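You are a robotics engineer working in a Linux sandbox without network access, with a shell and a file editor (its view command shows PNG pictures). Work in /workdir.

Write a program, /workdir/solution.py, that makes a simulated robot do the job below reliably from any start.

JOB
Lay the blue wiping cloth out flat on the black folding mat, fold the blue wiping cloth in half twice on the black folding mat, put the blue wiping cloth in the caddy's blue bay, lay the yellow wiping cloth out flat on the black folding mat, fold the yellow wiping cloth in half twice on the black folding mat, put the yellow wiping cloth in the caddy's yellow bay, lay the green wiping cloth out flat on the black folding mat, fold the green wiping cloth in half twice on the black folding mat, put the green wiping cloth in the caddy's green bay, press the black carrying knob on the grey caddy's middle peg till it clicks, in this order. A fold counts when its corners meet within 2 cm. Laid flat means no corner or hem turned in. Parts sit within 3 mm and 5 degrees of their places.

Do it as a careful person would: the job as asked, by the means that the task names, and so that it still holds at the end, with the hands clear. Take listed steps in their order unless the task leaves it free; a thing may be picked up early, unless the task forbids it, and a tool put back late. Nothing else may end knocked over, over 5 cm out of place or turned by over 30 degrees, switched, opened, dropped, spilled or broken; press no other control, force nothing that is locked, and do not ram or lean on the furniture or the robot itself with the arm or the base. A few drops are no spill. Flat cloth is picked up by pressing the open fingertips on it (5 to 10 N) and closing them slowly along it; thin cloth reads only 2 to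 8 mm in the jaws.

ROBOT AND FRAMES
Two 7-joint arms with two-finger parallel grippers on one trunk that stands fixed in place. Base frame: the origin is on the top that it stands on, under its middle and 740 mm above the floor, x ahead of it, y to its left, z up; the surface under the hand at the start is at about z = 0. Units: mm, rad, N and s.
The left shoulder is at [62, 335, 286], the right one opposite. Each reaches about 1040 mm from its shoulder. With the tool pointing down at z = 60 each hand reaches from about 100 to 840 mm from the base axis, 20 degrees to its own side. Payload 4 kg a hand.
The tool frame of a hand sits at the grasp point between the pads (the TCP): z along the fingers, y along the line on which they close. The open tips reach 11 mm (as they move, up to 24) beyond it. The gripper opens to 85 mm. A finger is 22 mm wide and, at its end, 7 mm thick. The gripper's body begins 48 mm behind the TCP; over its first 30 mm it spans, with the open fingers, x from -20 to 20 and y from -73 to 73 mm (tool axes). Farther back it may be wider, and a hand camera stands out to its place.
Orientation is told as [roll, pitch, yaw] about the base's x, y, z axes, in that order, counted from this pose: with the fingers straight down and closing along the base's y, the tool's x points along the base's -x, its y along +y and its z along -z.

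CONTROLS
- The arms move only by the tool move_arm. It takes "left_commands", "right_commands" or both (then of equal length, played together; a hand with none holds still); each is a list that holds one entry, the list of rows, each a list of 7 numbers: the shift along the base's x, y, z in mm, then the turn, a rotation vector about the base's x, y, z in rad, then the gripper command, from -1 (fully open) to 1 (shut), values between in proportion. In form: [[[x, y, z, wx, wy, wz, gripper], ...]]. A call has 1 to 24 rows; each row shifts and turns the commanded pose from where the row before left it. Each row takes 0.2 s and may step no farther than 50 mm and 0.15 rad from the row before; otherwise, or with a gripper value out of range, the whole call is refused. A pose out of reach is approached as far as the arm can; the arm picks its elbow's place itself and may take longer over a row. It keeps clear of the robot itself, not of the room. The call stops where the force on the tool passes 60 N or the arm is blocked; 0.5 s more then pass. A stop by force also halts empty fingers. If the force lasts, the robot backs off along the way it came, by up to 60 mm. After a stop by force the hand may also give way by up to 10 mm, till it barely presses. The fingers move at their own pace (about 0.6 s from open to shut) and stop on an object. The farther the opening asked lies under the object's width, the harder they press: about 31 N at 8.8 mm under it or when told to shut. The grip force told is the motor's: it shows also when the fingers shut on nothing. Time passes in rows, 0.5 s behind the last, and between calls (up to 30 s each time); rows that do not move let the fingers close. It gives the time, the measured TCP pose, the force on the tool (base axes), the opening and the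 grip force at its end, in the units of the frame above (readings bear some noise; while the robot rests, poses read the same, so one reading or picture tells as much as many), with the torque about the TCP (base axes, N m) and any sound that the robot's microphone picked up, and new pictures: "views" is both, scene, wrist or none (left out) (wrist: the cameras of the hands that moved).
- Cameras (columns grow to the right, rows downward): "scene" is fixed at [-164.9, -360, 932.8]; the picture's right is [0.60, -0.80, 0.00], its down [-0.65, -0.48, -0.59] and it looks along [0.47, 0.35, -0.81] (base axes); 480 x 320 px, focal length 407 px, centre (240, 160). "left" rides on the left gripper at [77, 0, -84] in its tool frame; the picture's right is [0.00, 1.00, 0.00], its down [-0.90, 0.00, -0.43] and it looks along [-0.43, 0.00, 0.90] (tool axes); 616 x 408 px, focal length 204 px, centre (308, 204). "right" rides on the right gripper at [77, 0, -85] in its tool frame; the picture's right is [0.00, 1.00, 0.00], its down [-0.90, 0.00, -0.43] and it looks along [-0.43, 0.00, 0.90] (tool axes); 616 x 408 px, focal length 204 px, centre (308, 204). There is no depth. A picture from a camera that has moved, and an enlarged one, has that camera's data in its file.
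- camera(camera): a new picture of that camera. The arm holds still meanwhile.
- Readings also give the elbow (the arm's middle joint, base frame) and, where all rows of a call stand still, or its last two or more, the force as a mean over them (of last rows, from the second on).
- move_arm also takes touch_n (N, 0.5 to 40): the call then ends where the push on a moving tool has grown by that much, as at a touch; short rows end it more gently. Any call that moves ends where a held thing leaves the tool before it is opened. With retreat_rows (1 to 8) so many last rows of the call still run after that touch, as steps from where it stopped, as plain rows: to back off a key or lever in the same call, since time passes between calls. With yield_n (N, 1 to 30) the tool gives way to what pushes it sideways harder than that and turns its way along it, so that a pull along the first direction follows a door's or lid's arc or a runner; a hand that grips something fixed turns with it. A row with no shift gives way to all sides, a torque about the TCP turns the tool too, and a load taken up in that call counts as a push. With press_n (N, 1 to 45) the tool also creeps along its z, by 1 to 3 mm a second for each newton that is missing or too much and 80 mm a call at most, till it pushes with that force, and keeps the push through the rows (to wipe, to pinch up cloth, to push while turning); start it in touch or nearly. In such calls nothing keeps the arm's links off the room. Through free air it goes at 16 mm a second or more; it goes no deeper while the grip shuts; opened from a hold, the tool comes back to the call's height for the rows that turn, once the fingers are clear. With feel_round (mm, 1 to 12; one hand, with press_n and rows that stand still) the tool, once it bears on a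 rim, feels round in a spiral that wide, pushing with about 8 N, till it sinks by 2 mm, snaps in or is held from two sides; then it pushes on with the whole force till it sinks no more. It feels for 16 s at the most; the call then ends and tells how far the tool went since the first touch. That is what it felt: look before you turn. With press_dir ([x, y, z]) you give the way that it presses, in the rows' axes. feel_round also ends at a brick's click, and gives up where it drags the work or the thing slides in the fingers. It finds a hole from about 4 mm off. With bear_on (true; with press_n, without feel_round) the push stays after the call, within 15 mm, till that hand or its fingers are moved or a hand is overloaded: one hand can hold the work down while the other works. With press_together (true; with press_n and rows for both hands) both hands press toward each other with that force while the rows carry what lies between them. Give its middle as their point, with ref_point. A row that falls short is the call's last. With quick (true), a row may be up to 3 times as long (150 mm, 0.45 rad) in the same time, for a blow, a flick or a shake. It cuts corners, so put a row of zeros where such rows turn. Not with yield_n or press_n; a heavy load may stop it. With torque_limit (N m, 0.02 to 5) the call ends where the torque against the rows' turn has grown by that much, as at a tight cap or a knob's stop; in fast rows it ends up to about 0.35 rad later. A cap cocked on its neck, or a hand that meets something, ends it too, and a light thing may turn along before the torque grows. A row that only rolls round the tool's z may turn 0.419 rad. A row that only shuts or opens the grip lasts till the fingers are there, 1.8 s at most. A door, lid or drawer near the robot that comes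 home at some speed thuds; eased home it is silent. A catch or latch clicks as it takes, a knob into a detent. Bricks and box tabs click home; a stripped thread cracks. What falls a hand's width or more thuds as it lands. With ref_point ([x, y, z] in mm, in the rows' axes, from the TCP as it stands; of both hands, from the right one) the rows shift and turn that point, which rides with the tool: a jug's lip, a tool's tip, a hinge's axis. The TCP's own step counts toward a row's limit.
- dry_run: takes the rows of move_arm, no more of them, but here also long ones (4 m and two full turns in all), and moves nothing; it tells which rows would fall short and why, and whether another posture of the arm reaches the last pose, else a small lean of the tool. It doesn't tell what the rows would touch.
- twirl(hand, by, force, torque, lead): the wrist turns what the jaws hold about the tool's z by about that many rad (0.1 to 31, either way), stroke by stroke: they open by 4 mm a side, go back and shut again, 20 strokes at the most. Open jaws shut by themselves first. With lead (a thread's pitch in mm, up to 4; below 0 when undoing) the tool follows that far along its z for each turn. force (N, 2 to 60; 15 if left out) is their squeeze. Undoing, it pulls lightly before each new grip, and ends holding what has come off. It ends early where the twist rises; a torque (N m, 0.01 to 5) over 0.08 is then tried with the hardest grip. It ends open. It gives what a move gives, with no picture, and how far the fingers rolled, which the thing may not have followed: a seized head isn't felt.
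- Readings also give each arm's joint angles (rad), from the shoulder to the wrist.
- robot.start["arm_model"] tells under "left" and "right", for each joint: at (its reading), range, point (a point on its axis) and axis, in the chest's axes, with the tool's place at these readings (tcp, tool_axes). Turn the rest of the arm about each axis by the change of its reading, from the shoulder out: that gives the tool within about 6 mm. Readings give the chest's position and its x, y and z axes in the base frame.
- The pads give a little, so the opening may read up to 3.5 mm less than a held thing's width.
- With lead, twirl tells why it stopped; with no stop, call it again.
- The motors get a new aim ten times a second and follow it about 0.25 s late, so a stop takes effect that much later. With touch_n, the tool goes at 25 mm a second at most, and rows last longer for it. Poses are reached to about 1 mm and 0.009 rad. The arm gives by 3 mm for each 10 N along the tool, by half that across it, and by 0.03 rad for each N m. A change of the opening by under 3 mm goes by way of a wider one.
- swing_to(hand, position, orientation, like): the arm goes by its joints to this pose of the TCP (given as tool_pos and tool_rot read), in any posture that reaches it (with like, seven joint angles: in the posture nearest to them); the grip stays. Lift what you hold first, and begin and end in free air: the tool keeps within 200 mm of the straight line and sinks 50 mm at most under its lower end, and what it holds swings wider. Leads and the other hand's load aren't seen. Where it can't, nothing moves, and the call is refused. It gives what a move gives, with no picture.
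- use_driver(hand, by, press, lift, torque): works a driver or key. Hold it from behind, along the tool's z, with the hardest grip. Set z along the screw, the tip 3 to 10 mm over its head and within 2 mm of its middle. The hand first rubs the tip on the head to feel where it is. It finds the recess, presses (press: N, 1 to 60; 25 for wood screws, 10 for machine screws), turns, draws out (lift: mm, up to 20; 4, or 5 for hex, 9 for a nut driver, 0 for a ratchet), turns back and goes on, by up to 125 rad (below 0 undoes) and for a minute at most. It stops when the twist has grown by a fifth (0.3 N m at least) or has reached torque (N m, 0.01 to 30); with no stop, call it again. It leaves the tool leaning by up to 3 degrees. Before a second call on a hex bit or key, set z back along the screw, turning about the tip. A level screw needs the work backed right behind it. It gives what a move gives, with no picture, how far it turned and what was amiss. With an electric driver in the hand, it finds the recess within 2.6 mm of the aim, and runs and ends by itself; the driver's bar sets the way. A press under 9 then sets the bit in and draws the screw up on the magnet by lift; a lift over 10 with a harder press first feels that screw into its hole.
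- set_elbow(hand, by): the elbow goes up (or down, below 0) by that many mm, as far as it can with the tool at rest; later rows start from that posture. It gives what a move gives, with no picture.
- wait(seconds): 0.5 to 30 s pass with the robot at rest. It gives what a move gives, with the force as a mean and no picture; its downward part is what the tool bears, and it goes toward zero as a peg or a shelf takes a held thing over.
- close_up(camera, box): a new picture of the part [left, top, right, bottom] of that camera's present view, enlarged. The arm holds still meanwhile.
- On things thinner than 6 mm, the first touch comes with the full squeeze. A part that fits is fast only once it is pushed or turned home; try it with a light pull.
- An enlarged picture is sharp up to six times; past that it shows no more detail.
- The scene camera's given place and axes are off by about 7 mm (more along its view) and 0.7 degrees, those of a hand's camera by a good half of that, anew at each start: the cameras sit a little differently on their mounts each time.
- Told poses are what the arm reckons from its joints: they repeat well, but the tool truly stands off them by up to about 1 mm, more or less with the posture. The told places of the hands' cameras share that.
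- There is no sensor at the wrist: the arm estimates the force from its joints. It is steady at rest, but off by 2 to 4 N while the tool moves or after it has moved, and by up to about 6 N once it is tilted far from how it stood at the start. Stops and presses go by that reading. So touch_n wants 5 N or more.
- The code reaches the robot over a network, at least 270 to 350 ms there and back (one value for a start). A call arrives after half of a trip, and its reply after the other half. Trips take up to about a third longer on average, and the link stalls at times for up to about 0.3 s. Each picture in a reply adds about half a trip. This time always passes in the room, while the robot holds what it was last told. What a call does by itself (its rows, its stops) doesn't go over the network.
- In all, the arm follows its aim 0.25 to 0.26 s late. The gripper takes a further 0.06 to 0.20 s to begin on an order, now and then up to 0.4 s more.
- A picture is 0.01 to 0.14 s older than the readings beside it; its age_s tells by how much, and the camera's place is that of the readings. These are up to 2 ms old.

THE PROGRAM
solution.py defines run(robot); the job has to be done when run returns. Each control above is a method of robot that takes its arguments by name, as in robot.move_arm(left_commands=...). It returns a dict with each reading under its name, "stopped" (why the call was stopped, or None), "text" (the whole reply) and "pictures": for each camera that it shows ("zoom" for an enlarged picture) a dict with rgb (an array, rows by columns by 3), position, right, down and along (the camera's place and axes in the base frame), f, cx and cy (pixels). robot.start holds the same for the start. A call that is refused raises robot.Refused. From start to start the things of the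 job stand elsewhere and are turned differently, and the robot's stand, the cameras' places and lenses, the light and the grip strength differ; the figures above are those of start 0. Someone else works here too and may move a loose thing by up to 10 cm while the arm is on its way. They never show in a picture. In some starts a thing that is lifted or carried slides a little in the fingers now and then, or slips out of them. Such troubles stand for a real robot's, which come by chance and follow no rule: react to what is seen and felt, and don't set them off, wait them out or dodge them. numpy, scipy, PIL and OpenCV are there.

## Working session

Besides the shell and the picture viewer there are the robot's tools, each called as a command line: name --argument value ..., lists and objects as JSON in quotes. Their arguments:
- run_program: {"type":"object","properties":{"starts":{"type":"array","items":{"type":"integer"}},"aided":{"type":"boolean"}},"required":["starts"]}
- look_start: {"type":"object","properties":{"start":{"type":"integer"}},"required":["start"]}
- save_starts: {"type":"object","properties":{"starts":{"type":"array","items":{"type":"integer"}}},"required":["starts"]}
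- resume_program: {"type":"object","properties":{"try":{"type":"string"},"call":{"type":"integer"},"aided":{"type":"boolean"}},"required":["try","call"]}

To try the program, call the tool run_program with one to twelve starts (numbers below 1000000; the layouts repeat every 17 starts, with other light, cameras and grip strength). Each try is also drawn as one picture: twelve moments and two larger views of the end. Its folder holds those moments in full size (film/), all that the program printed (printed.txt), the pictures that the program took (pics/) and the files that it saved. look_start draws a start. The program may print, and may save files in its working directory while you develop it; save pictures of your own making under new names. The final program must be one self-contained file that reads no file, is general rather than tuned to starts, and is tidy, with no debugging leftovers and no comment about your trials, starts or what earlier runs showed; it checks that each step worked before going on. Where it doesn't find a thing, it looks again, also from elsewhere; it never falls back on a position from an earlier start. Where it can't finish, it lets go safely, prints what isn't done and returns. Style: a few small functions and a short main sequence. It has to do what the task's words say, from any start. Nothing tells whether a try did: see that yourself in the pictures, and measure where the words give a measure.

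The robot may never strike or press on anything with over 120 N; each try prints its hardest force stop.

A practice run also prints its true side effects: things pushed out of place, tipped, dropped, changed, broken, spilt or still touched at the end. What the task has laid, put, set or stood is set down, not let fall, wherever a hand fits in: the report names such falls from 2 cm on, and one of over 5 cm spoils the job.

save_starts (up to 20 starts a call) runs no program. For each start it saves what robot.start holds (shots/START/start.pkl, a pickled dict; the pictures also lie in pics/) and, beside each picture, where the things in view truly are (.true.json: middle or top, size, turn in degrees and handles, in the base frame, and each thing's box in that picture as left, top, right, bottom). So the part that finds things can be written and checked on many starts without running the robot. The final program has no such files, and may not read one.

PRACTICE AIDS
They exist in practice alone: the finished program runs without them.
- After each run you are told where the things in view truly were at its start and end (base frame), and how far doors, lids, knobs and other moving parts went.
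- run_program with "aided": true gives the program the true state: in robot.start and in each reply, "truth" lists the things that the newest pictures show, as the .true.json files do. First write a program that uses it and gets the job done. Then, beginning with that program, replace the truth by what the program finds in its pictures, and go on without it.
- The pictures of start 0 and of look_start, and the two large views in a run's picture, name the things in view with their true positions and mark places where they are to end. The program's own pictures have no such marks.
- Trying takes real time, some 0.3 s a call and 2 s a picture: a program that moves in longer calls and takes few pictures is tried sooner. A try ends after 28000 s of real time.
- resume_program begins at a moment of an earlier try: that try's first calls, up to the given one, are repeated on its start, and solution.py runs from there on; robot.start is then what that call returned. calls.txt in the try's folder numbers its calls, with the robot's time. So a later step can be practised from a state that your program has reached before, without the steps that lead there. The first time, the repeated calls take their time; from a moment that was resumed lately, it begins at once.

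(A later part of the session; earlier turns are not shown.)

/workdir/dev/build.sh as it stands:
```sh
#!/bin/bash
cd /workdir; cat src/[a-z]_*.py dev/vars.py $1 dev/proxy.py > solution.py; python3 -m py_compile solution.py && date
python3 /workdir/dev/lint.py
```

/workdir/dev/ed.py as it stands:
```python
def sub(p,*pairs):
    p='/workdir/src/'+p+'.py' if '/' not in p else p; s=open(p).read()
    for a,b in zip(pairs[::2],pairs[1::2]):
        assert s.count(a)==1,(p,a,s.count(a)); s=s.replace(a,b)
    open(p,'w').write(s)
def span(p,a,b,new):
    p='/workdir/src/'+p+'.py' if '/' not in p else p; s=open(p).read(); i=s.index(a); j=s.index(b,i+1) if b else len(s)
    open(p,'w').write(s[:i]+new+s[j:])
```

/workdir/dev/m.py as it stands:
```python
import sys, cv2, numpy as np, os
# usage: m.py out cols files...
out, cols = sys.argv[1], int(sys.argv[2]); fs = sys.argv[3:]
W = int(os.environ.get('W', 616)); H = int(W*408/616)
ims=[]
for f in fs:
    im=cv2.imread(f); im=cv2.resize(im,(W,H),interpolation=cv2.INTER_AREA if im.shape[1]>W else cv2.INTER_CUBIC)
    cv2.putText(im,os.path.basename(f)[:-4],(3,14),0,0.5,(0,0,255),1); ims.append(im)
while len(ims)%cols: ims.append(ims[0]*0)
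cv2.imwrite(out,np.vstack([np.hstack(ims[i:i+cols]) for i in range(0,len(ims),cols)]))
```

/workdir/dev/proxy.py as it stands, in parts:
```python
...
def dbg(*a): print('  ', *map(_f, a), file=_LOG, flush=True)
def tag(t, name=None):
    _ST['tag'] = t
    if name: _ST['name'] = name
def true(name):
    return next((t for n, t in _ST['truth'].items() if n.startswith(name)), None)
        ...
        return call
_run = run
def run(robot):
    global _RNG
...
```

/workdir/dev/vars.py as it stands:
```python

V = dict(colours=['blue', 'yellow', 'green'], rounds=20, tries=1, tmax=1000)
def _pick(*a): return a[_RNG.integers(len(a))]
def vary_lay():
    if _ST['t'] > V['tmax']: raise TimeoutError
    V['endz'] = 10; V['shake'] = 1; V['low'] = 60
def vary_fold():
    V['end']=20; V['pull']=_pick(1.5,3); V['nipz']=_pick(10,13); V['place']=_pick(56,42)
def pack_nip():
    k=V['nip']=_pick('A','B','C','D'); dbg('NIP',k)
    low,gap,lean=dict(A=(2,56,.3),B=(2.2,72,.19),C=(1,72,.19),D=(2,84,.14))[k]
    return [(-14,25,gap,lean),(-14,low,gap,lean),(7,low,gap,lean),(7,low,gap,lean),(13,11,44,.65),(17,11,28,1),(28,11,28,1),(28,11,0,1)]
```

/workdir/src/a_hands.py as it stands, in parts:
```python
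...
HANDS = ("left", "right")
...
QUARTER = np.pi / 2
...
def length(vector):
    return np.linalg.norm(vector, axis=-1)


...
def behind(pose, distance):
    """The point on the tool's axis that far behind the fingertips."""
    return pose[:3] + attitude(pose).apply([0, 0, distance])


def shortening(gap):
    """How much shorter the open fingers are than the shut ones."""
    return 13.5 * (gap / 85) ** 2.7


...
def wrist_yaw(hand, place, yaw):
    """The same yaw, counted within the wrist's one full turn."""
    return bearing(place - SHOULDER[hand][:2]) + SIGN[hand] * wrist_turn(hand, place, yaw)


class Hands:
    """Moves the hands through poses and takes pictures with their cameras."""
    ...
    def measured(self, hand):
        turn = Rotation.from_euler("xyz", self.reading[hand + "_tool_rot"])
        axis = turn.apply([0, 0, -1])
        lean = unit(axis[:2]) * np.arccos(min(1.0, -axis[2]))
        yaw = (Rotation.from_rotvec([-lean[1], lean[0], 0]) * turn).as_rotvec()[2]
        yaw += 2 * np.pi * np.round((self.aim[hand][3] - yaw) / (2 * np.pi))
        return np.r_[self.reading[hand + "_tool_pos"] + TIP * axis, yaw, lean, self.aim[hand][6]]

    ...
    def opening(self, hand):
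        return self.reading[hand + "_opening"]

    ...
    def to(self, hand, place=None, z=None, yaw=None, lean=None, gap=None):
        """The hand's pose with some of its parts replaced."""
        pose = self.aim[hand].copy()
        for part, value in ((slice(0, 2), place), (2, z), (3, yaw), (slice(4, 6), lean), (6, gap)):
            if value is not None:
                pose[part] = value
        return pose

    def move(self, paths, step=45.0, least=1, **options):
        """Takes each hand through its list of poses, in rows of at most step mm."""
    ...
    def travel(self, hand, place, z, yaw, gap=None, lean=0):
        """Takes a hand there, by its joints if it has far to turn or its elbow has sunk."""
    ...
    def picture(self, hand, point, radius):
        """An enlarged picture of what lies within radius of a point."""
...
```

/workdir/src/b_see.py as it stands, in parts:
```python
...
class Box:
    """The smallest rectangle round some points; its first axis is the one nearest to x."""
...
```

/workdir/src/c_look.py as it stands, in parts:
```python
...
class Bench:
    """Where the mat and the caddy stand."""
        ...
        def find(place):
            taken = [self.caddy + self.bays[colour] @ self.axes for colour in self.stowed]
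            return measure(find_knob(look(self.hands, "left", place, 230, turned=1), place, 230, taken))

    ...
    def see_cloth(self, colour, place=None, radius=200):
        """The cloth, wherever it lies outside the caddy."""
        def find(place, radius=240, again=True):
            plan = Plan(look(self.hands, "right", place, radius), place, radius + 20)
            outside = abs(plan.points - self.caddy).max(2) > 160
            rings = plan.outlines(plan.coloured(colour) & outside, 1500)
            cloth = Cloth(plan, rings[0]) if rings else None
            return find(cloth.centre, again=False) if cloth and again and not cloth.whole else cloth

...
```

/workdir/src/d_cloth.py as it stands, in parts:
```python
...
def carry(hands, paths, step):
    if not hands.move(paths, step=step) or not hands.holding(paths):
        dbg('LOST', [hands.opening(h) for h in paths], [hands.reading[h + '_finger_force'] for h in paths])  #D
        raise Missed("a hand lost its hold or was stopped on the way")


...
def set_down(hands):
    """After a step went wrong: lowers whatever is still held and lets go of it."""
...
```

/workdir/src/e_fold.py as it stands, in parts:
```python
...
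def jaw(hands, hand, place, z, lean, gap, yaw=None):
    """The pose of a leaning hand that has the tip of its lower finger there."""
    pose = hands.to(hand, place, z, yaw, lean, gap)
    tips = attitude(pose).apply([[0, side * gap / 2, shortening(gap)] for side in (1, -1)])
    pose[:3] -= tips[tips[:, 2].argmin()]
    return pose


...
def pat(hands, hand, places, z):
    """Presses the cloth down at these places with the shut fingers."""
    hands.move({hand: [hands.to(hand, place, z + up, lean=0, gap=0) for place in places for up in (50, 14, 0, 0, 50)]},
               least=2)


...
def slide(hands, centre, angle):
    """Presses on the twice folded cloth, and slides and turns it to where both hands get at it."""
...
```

```bash
cd /workdir && cat > dev/h.py <<'E'
def fake(robot,mx,right,near,left):
    hands=Hands(robot); b=Bench.__new__(Bench); b.hands=hands; b.knob=None; b.stowed=[]
    b.mat=Box(np.array([mx,-95.])+np.array([[166,150],[-166,150],[-166,-150],[166,-150.]])); b.work=b.mat.centre + np.clip([360, -85] - b.mat.centre, -12, [25, 10])
    b.caddy=np.array([mx,248.]); b.axes=np.eye(2); b.bays=dict(blue=np.array([-82.5,-82.5]),yellow=np.array([-82.5,82.5]),green=np.array([82.5,-82.5]))
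    hands.camera_error['right'][0]=right; hands.camera_error['right'][1]=[-near[1],near[0],0]; hands.camera_error['left'][0]=left
    for h in HANDS: hands.aim[h][6]=hands.opening(h); hands.aim[h][3]=wrist_yaw(h,hands.place(h),hands.aim[h][3])
    return hands,b
def cs(): return np.array(true(_ST['name'])['own_corners'],float)
def sp(): return int(np.linalg.norm(cs()[:,None]-cs(),axis=2).max())
def scene(hands,point,half=40):
    r=np.array(point,float)-(-164.9,-360,932.8); A=np.array([[.6,-.8,0],[-.65,-.48,-.59],[.47,.35,-.81]])@r; u=(240,160)+407*A[:2]/A[2]
    tag('s'); hands.robot.close_up(camera='scene',box=[int(v) for v in np.r_[u-(half,half*2/3),u+(half,half*2/3)]]); tag('')
def snap(hands,hand='right',r=70):
    tag('z'); hands.picture(hand,hands.measured(hand)[:3],r); tag('')
E
cat > dev/e97.py <<'E'
PACK_PLACE,PACK_ANGLE=np.array([365.,-60]),0.
def arch(hands,pack,colour,close=45,lean0=.9,place=36,reopen=True,pics=False):
    side,along=pack.box.axes; corner=pack.box.centre-62*(side+along); lean=lean0*along; out=[]
    hands.travel("right", corner+54*side-140*along, 150, pack.box.angle-np.pi, 60)
    hands.travel("left", corner+54*side+66*along, 90, pack.box.angle-QUARTER, 80, -0.3*along)
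    def left(gaps): return {"left":[hands.to("left",z=hands.aim['left'][2]+shortening(hands.aim['left'][6])-shortening(g),gap=g) for g in gaps]}
    hands.move({"left": [hands.to("left", z=z - shortening(80)) for z in (30, 10)]}, step=35, least=2)
    hands.move(left([80,80,80,80,*np.linspace(80,close,6),close,close]),press_n=6,bear_on=True)
    entry,place=(corner+o*side+22*along for o in (54,place))
    hands.move({"right":[jaw(hands,"right",entry-45*along,z,lean,60) for z in (50,10)]},step=30)
    if pics: snap(hands); scene(hands,[*entry,10])
    out+=['arch',sp(),int(true('blue')['top_z'])]
    hands.move({"right":[jaw(hands,"right",entry,10,lean,60)]},step=8)
    if pics: snap(hands)
    if reopen: hands.move(left([*np.linspace(close,76,6),76]),press_n=6,bear_on=True)
    hands.move({"right":[jaw(hands,"right",place,10,lean,60)]},step=8)
    if pics: snap(hands)
    hands.move({"right":[jaw(hands,"right",place,10,lean,g) for g in (45,30,15,0,0)]},least=2)
    hands.move({"left":[hands.to("left",hands.place("left")+a*along,z) for a,z in ((10,40),(80,160))]})
    if pics: snap(hands); scene(hands,[*entry,10])
    return out+['c',hands.opening('right'),sp()]
def lay(hands,centre,axes,angle,off):
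    sideways,way=axes; along=Y; out=[]
    carry(hands, {"right": [hands.to("right", hands.place("right") + ahead * along, z, lean=lean * along)
                            for ahead, z, lean in ((25, 60, 0.75), (60, 120, 0.6), (80, 190, 0.45))]}, 15)
    def over_bay(course, gap):
        return {"right": [hands.to("right", centre - off * sideways + ahead * way, z, angle - np.pi, lean * way, gap) for ahead, z, lean in course]}
    carry(hands, over_bay([(50, 190, 0.45), (48, 130, 0.45)], 0), 20); out+=['up',sp()]
    carry(hands, over_bay([(42, 100, 0.5), (18, 84, 0.6), (-10, 58, 0.65), (-30, 32, 0.6), (-39, 12, 0.45)], 0), 12)
    hands.move(over_bay([(-39, 13, 0.45), (-50, 22, 0.2), (-56, 45, 0), (-56, 110, 0)], 20), least=3); out+=['go',sp()]
    pat(hands, "right", [centre - 50 * way + aside * sideways for aside in (-22, -46)], 9)
    return out+['pat',sp(),np.array(true('blue')['centre'][:2])-centre,int(true('blue')['top_z'])]
def ready(hands,bench):
    for _ in range(3):
        tag('p'); pack=bench.see_cloth('blue',PACK_PLACE,130); tag('')
        if length(pack.box.centre-PACK_PLACE)<18 and abs(pack.box.angle)<.15: break
        slide(hands,pack.box.centre,pack.box.angle)
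    return pack
def _run(robot):
    hands,bench=fake(robot,310,[7.1,-2.3,0],[1,2],[0,-2.4,-6.3])
    for kw in (dict(pics=True),dict(close=35,pics=True)):
        pack=ready(hands,bench); out=['RES',sp()]+arch(hands,pack,'blue',**kw)
        hands.travel("left", np.array([470.0, 280.0]), 300, 3.5)
        try: out+=lay(hands,PACK_PLACE,np.eye(2),0,22)
        except Missed: set_down(hands)
        dbg(*out)
    ready(hands,bench)
E
dev/build.sh "dev/h.py dev/e97.py"; python3 - <<'E'
s=open('/workdir/dev/proxy.py').read().replace("_run = run\n","_run = globals().get('_run', run)\n"); open('/workdir/dev/proxy.py','w').write(s)
E
dev/build.sh "dev/h.py dev/e97.py"
```

```text
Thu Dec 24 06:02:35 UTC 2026
LINT args arch 1312
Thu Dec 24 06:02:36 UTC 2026
LINT args arch 1312
```

resume_program --try "096_start31" --call 107 --aided true

```text
start 31: the program ran to its end; ended at 473 s after 58 calls; force stops 0; side effects: none; picture: runs/097_start31/film.png
truly, at the start (base frame, mm): blue wiping cloth middle [319.0, -78.0, 17.0], its own corners [[386.0, 1.0, 3.0], [354.0, -95.0, 3.0], [305.0, -214.0, 31.0], [276.0, -33.0, 3.0]], 40% lying open; black folding mat top [310.0, -95.0, 2.0], turned -90.0 degrees; caddy's blue bay top [228.0, 165.0, 4.0], turned -90.0 degrees; yellow wiping cloth middle [195.0, -398.0, 15.0], its own corners [[142.0, -400.0, 20.0], [166.0, -466.0, 1.0], [321.0, -356.0, 1.0], [161.0, -288.0, 2.0]], 39% lying open; caddy's yellow bay top [228.0, 330.0, 4.0], turned -90.0 degrees; green wiping cloth middle [449.0, -397.0, 16.0], its own corners [[330.0, -329.0, 1.0], [484.0, -328.0, 1.0], [545.0, -393.0, 1.0], [457.0, -519.0, 7.0]], 41% lying open; caddy's green bay top [393.0, 165.0, 4.0], turned -90.0 degrees;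 black carrying knob middle [490.0, 304.0, 26.0], turned -108.0 degrees; swab box middle [620.0, -70.0, 23.0], turned -91.0 degrees; glove box middle [620.0, 140.0, 30.0], turned -93.0 degrees; hairnet box middle [620.0, -460.0, 35.0], turned -87.0 degrees; hand paste tin middle [620.0, -260.0, 30.0], turned -90.0 degrees; grey caddy middle [310.0, 248.0, 27.0], turned -90.0 degrees
truly, at the end (base frame, mm): blue wiping cloth middle [370.0, -67.0, 6.0], its own corners [[321.0, -136.0, 10.0], [312.0, -131.0, 8.0], [303.0, -108.0, 4.0], [310.0, -109.0, 3.0]], 29% lying open; black folding mat top [310.0, -95.0, 2.0], turned -90.0 degrees; caddy's blue bay top [228.0, 165.0, 4.0], turned -90.0 degrees; yellow wiping cloth middle [195.0, -398.0, 15.0], its own corners [[142.0, -400.0, 20.0], [166.0, -466.0, 1.0], [321.0, -356.0, 1.0], [161.0, -288.0, 2.0]], 39% lying open; caddy's yellow bay top [228.0, 330.0, 4.0], turned -90.0 degrees; green wiping cloth middle [449.0, -397.0, 16.0], its own corners [[330.0, -329.0, 1.0], [484.0, -328.0, 1.0], [545.0, -393.0, 1.0], [457.0, -519.0, 7.0]], 41% lying open; caddy's green bay top [393.0, 165.0, 4.0], turned -90.0 degrees; black carrying knob middle [490.0, 304.0, 26.0], turned -108.0 degrees; grey caddy middle [310.0, 248.0, 27.0], turned -90.0 degrees; glove box middle [620.0, 140.0, 30.0], turned -93.0 degrees; swab box middle [620.0, -70.0, 23.0], turned -91.0 degrees
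```

```bash
cd /workdir; grep -E "RES|TEXT|EXC|Error" runs/097*/log.txt | cut -c1-200; W=400 python3 dev/m.py v/a.png 4 runs/097*/c*_[zsp].jpg
```

```text
   RES 18 arch 17 32 c 2.40 26 up 172 go 25 pat 25 [1,2] 21
   RES 25 arch 29 35 c 2.80 34 up 176 go 33 pat 33 [5,-7] 20
```

View /workdir/v/a.png

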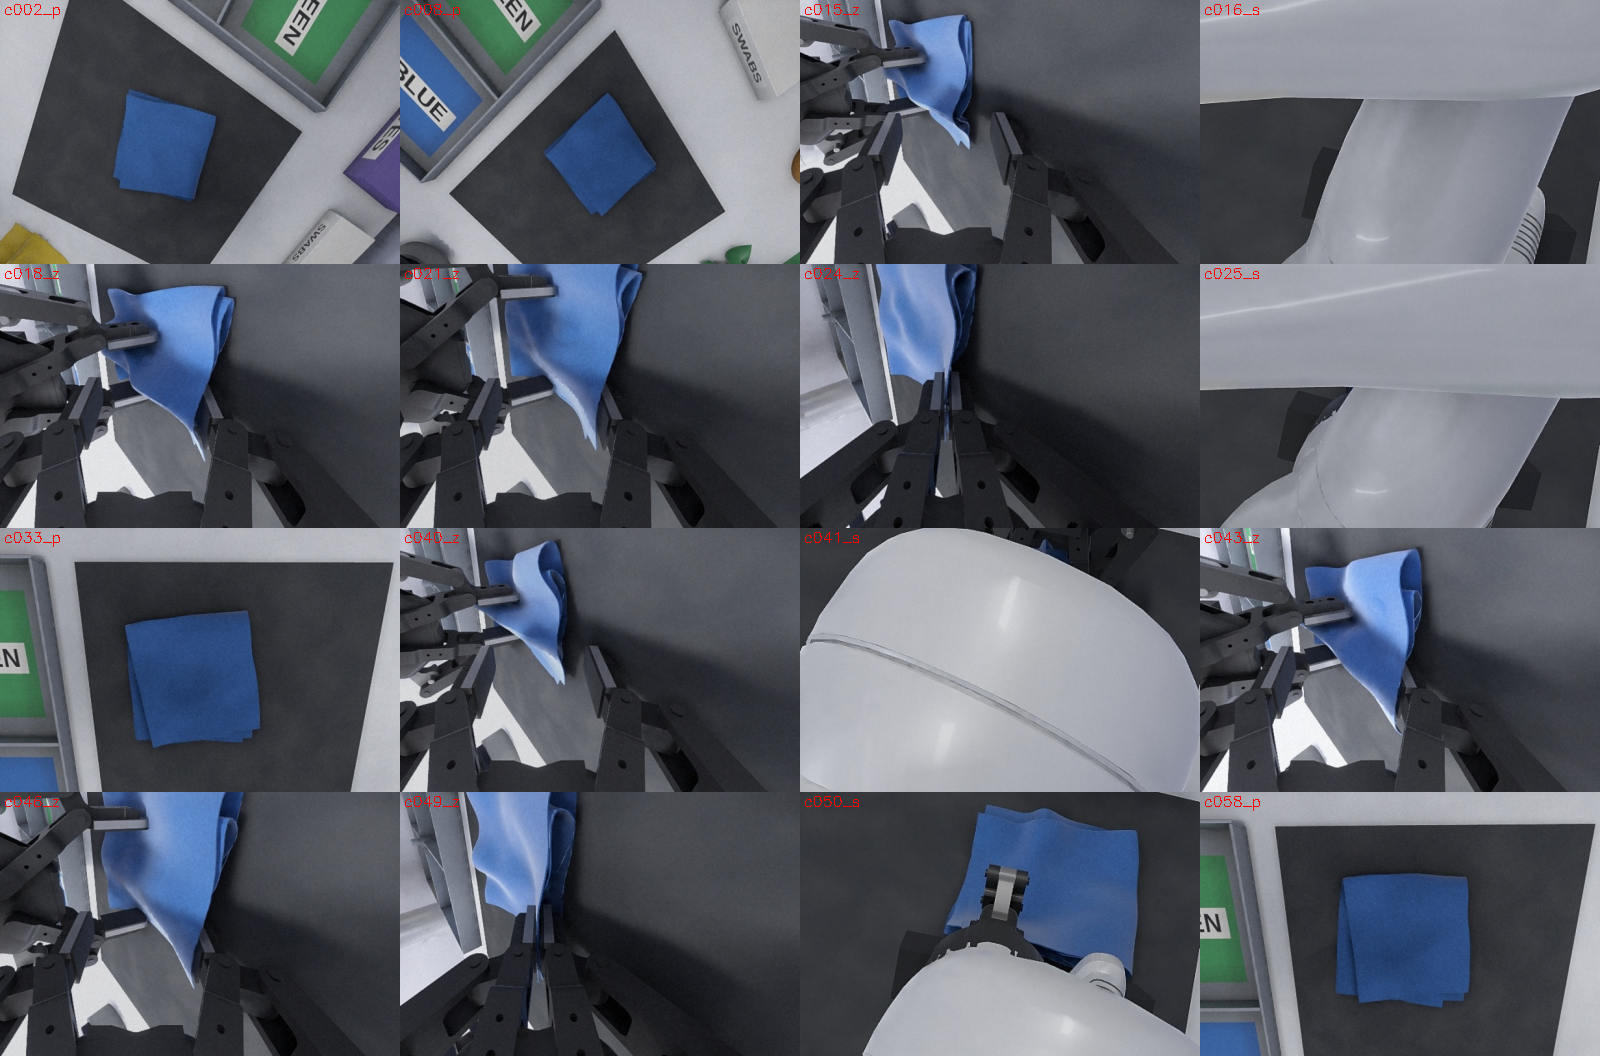

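```bash
cd /workdir && python3 - <<'E'
import cv2,numpy as np,pickle
ims=[]
for n in (15,18,40,43):
    im=cv2.imread(f'runs/097_start31/c{n:03d}_z.jpg'); h,w=im.shape[:2]
    im=im[:int(h*.78),int(w*.2):int(w*.55)]; im=np.uint8(255*(im/255.)**.6); im=cv2.rotate(im,cv2.ROTATE_90_CLOCKWISE); ims.append(cv2.resize(im,(600,400),interpolation=cv2.INTER_CUBIC))
cv2.imwrite('v/a.png',np.vstack([np.hstack(ims[:2]),np.hstack(ims[2:])]))
for n,t,r in pickle.load(open('runs/097_start31/log.pkl','rb')):
    b=[x for x in r.get('truth') or [] if x['name'].startswith('blue')]
    if b and (7<n<31): print(n,np.array(b[0]['own_corners']).astype(int).tolist(),int(b[0]['top_z']),r.get('left_opening'),r.get('left_contact_force'),np.round(r.get('right_tool_pos',0)))
E
```

```text
8 [[314, -123, 12], [302, -110, 9], [307, -116, 4], [303, -111, 3]] 19 None None 0
9 [[314, -123, 12], [302, -110, 9], [307, -116, 4], [303, -111, 3]] 19 29.7 [-1.1, -0.6, 1.5] [ 356. -261.  174.]
10 [[314, -123, 12], [302, -110, 9], [307, -116, 4], [303, -111, 3]] 19 29.7 [-0.5, 0.8, 1.6] [ 356. -261.  174.]
11 [[314, -123, 12], [302, -110, 9], [307, -116, 4], [303, -111, 3]] 19 80.1 [-0.2, -0.4, 2.9] [ 356. -261.  174.]
12 [[314, -123, 12], [302, -110, 10], [307, -116, 4], [303, -111, 3]] 20 80.5 [-0.7, 0.3, 2.5] [ 356. -261.  174.]
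13 [[318, -125, 8], [310, -110, 7], [314, -116, 3], [312, -111, 3]] 32 43.0 [-2.0, -1.5, 6.0] [ 356. -261.  174.]
14 [[318, -125, 8], [310, -110, 7], [314, -116, 3], [312, -111, 3]] 32 43.0 [-2.0, -0.5, 5.8] [ 357. -140.   45.]
15 [[318, -125, 8], [310, -110, 7], [314, -116, 3], [312, -111, 3]] 32 None None 0
16 [[318, -125, 8], [310, -110, 7], [314, -116, 3], [312, -111, 3]] 32 None None 0
17 [[315, -122, 18], [309, -108, 9], [320, -116, 3], [319, -111, 3]] 36 43.0 [-1.3, -0.2, 6.1] [356. -95.  45.]
18 [[315, -122, 18], [309, -108, 9], [321, -116, 3], [319, -111, 3]] 36 None None 0
19 [[316, -123, 17], [308, -111, 9], [319, -117, 3], [317, -113, 3]] 27 76.3 [0.2, -0.9, 5.6] [356. -95.  45.]
20 [[312, -119, 26], [303, -106, 18], [308, -111, 3], [313, -111, 3]] 28 76.6 [-0.1, 0.5, 6.7] [338. -94.  45.]
21 [[312, -119, 26], [303, -106, 18], [308, -111, 3], [313, -111, 3]] 28 None None 0
22 [[313, -120, 30], [303, -109, 18], [306, -116, 4], [314, -114, 3]] 30 76.3 [0.3, -1.0, 7.4] [ 338. -118.   26.]
23 [[313, -121, 29], [304, -110, 17], [308, -119, 5], [314, -115, 3]] 29 75.9 [-1.1, -1.8, 1.4] [ 338. -118.   26.]
24 [[314, -121, 29], [304, -110, 17], [308, -119, 5], [314, -115, 3]] 29 None None 0
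25 [[314, -121, 29], [304, -110, 17], [308, -119, 5], [314, -115, 3]] 29 None None 0
26 [[314, -121, 29], [304, -110, 17], [308, -119, 5], [314, -115, 3]] 29 75.9 [-1.9, 0.1, 2.3] [ 338. -119.   26.]
27 [[314, -32, 214], [304, -26, 201], [300, -33, 185], [342, -104, 30]] 215 75.9 [-1.6, -1.0, 1.3] [339. -29. 212.]
28 [[318, -25, 154], [308, -19, 141], [304, -27, 125], [350, -103, 3]] 155 75.9 [-2.1, -0.7, 1.4] [342. -23. 151.]
29 [[320, -109, 38], [310, -108, 23], [307, -113, 6], [316, -112, 3]] 38 75.9 [-0.8, -0.4, 1.0] [ 344. -108.   35.]
30 [[321, -126, 17], [311, -119, 12], [305, -112, 3], [315, -112, 3]] 21 75.9 [-1.1, 0.0, 0.9] [ 343. -117.  134.]
```

View /workdir/v/a.png

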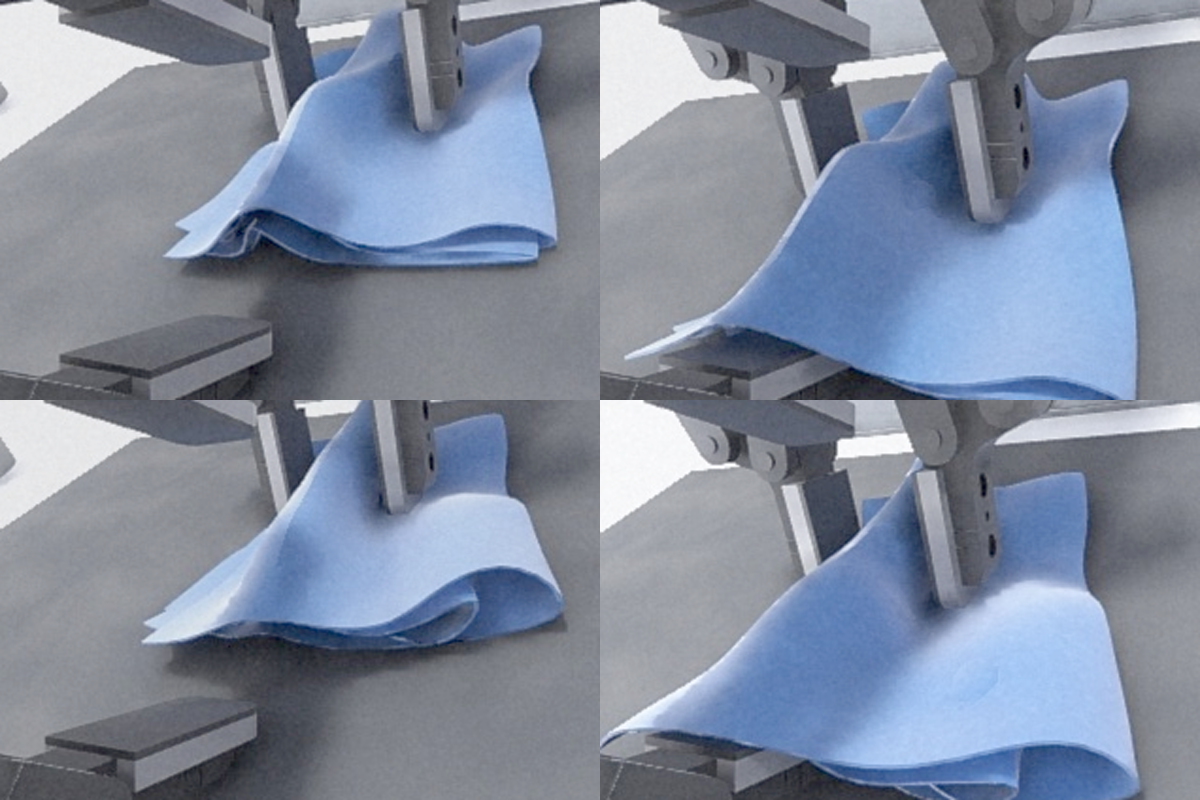

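```bash
cd /workdir && cat > dev/t27.py <<'E'
import glob,pickle,numpy as np,re,sys
for d in sorted(glob.glob(f'runs/{sys.argv[1]}*')):
    L=open(d+'/log.txt').read(); i=L.find('   END')
    if i<0: continue
    n0=int(re.findall(r'^#(\d+)',L[:i],re.M)[-1]); out=d[-7:]
    for n,t,r in pickle.load(open(d+'/log.pkl','rb')):
        b=[x for x in r.get('truth') or [] if x['name'].startswith('blue')]
        if b and n0<n<=n0+8 and 'right_tool_pos' in r:
            c=np.array(b[0]['own_corners']); out+=f" {np.linalg.norm(c[:,None]-c,axis=2).max():.0f}(z{r['right_tool_pos'][2]:.0f})"
    print(out)
E
python3 dev/t27.py 095; python3 dev/t27.py 096
```

```text
start14 8(z121) 7(z82) 7(z174) 7(z113) 6(z25) 8(z20) 7(z131) 7(z330)
start23 45(z120) 47(z81) 47(z174) 47(z114) 45(z24) 44(z21) 45(z133) 45(z224)
start28 14(z122) 14(z81) 14(z174) 14(z114) 13(z24) 12(z20) 12(z132) 12(z224)
start31 7(z122) 8(z81) 8(z174) 8(z114) 8(z24) 7(z20) 7(z131) 7(z330)
start38 32(z122) 32(z81) 32(z174) 32(z114) 32(z24) 32(z21) 32(z132) 32(z330)
start42 11(z122) 11(z81) 11(z174) 11(z114) 11(z24) 10(z21) 10(z133) 10(z330)
_start8 9(z122) 9(z81) 9(z175) 9(z114) 9(z24) 9(z21) 9(z132) 9(z330)
start14 9(z82) 9(z82) 9(z174) 9(z114) 9(z23) 12(z20) 10(z132)
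start23 20(z83) 17(z81) 17(z174) 17(z114) 17(z24) 20(z20) 18(z132)
start28 11(z82) 11(z80) 11(z174) 11(z114) 11(z24) 17(z20) 16(z132)
start31 14(z82) 13(z82) 13(z174) 13(z114) 13(z24) 24(z21) 19(z131)
start38 15(z82) 15(z81) 15(z174) 15(z114) 15(z24) 16(z21) 15(z131)
start42 20(z82) 19(z81) 19(z174) 19(z114) 19(z23) 27(z21) 26(z133)
start44 9(z82) 9(z81) 9(z175) 9(z113) 9(z24) 11(z20) 12(z131)
start46 14(z82) 14(z81) 14(z174) 14(z114) 14(z23) 16(z21) 17(z131)
_start6 15(z82) 15(z81) 15(z174) 15(z115) 11(z23) 9(z20) 9(z131)
_start8 12(z82) 10(z80) 10(z174) 10(z114) 10(z24) 28(z21) 26(z132)
```

```bash
cd /workdir && python3 - <<'E'
exec(open('dev/ed.py').read())
span('dev/e97.py','def arch','def lay','''def arch(hands,pack,colour,close=45,lean0=.9,v0=14,reopen=0,pics=False):
    side,along=pack.box.axes; corner=pack.box.centre-62*(side+along); lean=lean0*along; out=[]
    hands.travel("right", corner+54*side-140*along, 150, pack.box.angle-np.pi, 44)
    hands.travel("left", corner+54*side+v0*along, 90, pack.box.angle-QUARTER, 80)
    def left(gap,z):
        pose=hands.to("left",corner+54*side+v0*along,z,lean=-.7*along,gap=gap); pose[:3]=behind(pose,-shortening(gap)); return pose
    hands.move({"left": [left(80,z) for z in (60, 35, 14)]}, step=35, least=2)
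    hands.move({"left": [left(g,14) for g in [80,80,80,80,*np.linspace(80,close,6),close,close]]},press_n=6,bear_on=True,press_dir=[0,0,-1])
    place=corner+54*side+22*along
    hands.move({"right":[jaw(hands,"right",place-45*along,z,lean,44) for z in (50,9)]},step=30)
    if pics: snap(hands)
    out+=['arch',sp(),int(true('blue')['top_z'])]
    hands.move({"right":[jaw(hands,"right",place,9,lean,44)]},step=8)
    if pics: snap(hands)
    hands.move({"right":[jaw(hands,"right",place,10,lean,g) for g in (30,15,0,0)]},least=2)
    if pics: snap(hands)
    hands.move({"left":[hands.to("left",hands.place("left")+a*along,z) for a,z in ((35,50),(100,160))]})
    return out+['c',hands.opening('right'),sp()]
''')
sub('dev/e97.py',"(dict(pics=True),dict(close=35,pics=True))","[dict(pics=True)]")
E
cat > dev/zs.py <<'E'
import cv2,numpy as np,glob,sys
ims=[]
for f in sorted(glob.glob(f'runs/{sys.argv[1]}*/c*_[zp].jpg')):
    im=cv2.imread(f); h,w=im.shape[:2]
    if f[-5]=='z': im=im[:int(h*.78),int(w*.2):int(w*.58)]; im=cv2.rotate(im,cv2.ROTATE_90_CLOCKWISE)
    else: im=im[int(h*.2):int(h*.8),int(w*.22):int(w*.78)]
    ims.append(cv2.resize(np.uint8(255*(im/255.)**.6),(400,290),interpolation=cv2.INTER_CUBIC))
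ims+=[ims[0]*0]*(-len(ims)%3); cv2.imwrite('v/a.png',np.vstack([np.hstack(ims[i:i+3]) for i in range(0,len(ims),3)]))
E
dev/build.sh "dev/h.py dev/e97.py"
```

```text
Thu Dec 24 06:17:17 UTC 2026
LINT args arch 1310
```

resume_program --try "096_start31" --call 107 --aided true

```text
start 31: the program ran to its end; ended at 381 s after 20 calls; force stops 0; side effects: wc blue is still touched; picture: runs/098_start31/film.png
truly, at the start (base frame, mm): blue wiping cloth middle [319.0, -78.0, 17.0], its own corners [[386.0, 1.0, 3.0], [354.0, -95.0, 3.0], [305.0, -214.0, 31.0], [276.0, -33.0, 3.0]], 40% lying open; black folding mat top [310.0, -95.0, 2.0], turned -90.0 degrees; caddy's blue bay top [228.0, 165.0, 4.0], turned -90.0 degrees; yellow wiping cloth middle [195.0, -398.0, 15.0], its own corners [[142.0, -400.0, 20.0], [166.0, -466.0, 1.0], [321.0, -356.0, 1.0], [161.0, -288.0, 2.0]], 39% lying open; caddy's yellow bay top [228.0, 330.0, 4.0], turned -90.0 degrees; green wiping cloth middle [449.0, -397.0, 16.0], its own corners [[330.0, -329.0, 1.0], [484.0, -328.0, 1.0], [545.0, -393.0, 1.0], [457.0, -519.0, 7.0]], 41% lying open; caddy's green bay top [393.0, 165.0, 4.0], turned -90.0 degrees; black carrying knob middle [490.0, 304.0, 26.0], turned -108.0 degrees; swab box middle [620.0, -70.0, 23.0], turned -91.0 degrees; glove box middle [620.0, 140.0, 30.0], turned -93.0 degrees; hairnet box middle [620.0, -460.0, 35.0], turned -87.0 degrees; hand paste tin middle [620.0, -260.0, 30.0], turned -90.0 degrees; grey caddy middle [310.0, 248.0, 27.0], turned -90.0 degrees
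truly, at the end (base frame, mm): blue wiping cloth middle [363.0, -60.0, 8.0], its own corners [[329.0, -128.0, 15.0], [325.0, -115.0, 6.0], [333.0, -118.0, 4.0], [328.0, -115.0, 3.0]], 24% lying open; caddy's blue bay top [228.0, 165.0, 4.0], turned -90.0 degrees; yellow wiping cloth middle [195.0, -398.0, 15.0], its own corners [[142.0, -400.0, 20.0], [166.0, -466.0, 1.0], [321.0, -356.0, 1.0], [161.0, -288.0, 2.0]], 39% lying open; caddy's yellow bay top [228.0, 330.0, 4.0], turned -90.0 degrees; green wiping cloth middle [449.0, -397.0, 16.0], its own corners [[330.0, -329.0, 1.0], [484.0, -328.0, 1.0], [545.0, -393.0, 1.0], [457.0, -519.0, 7.0]], 41% lying open; caddy's green bay top [393.0, 165.0, 4.0], turned -90.0 degrees; black carrying knob middle [490.0, 304.0, 26.0], turned -108.0 degrees; swab box middle [620.0, -70.0, 23.0], turned -91.0 degrees; hand paste tin middle [620.0, -260.0, 30.0], turned -90.0 degrees; grey caddy middle [310.0, 248.0, 27.0], turned -90.0 degrees; glove box middle [620.0, 140.0, 30.0], turned -93.0 degrees; hairnet box middle [620.0, -460.0, 35.0], turned -87.0 degrees
~~~~~^^^^^^^^^^^^^^^^^^^^^^^^^^^^^^^^^^^^^^^^^^^^^^^^^^^^^^^^^^^^^^^^^^^^^^^^^^^^^^^^^^^^^^^^^^
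  File "solution.py", line 173, in move
    raise (Failed if self.stops < 4 else Stuck)(f"a move was stopped: {self.reading['stopped']}")
<run_path>.Failed: a move was stopped: stopped in row 5 (left hand): the arm was blocked (upper arm on something outside); the commanded pose is now the measured one
```

```bash
cd /workdir; grep -E "RES|TEXT|EXC|Error" runs/098*/log.txt | cut -c1-200; python3 dev/zs.py 098; sed -n 10,22p runs/098*/log.txt | cut -c1-120
```

```text
   TEXT the left upper arm leant on something, up to 42 N
   TEXT stopped in row 5 (left hand): the arm was blocked (upper arm on something outside); the commanded pose is now the measured one
   EXC Traceback (most recent call last):
    pack=ready(hands,bench); out=['RES',sp()]+arch(hands,pack,'blue',**kw)
#10 [32] t=360.7 swing  l=[357,-107,174] y-1.6 F[0,0,1] o=29.7/0.1 e[174,107]
#11 [33] t=362.3 move_  l=[355,-108,114] y-1.6 F[0,0,1] o=80.5/0.1 e[186,85]
#12 [37] t=365.5 move_  l=[356,-100,24] y-1.6 F[0,0,1] o=80.5/0.1 e[430,307]
#13 [47] t=368.9 move_  l=[356,-94,29] y-1.6 F[-1,-1,7] o=42.3/0.3 e[428,314]
#14 [56] t=371.9 move_  r=[356,-148,40] y-3.1 F[1,-1,1] o=43.8/0.0 e[384,-403]
#15 [58] t=371.9 close z 
#16 [65] t=374.8 move_  r=[357,-103,40] y3.1 F[0,-2,1] o=43.8/0.1 e[390,-369]
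#17 [67] t=374.8 close z 
#18 [77] t=377.9 move_  r=[356,-118,26] y-3.1 F[0,-2,3] o=2.4/32.0 e[400,-383]
#19 [80] t=377.9 close z 
#20 [89] t=380.6 move_  l=[352,-12,150] y-1.6 F[1,0,2] o=45.1/0.2 e[305,389]
   TEXT the left upper arm leant on something, up to 42 N
   TEXT stopped in row 5 (left hand): the arm was blocked (upper arm on something outside); the commanded pose is now th
```

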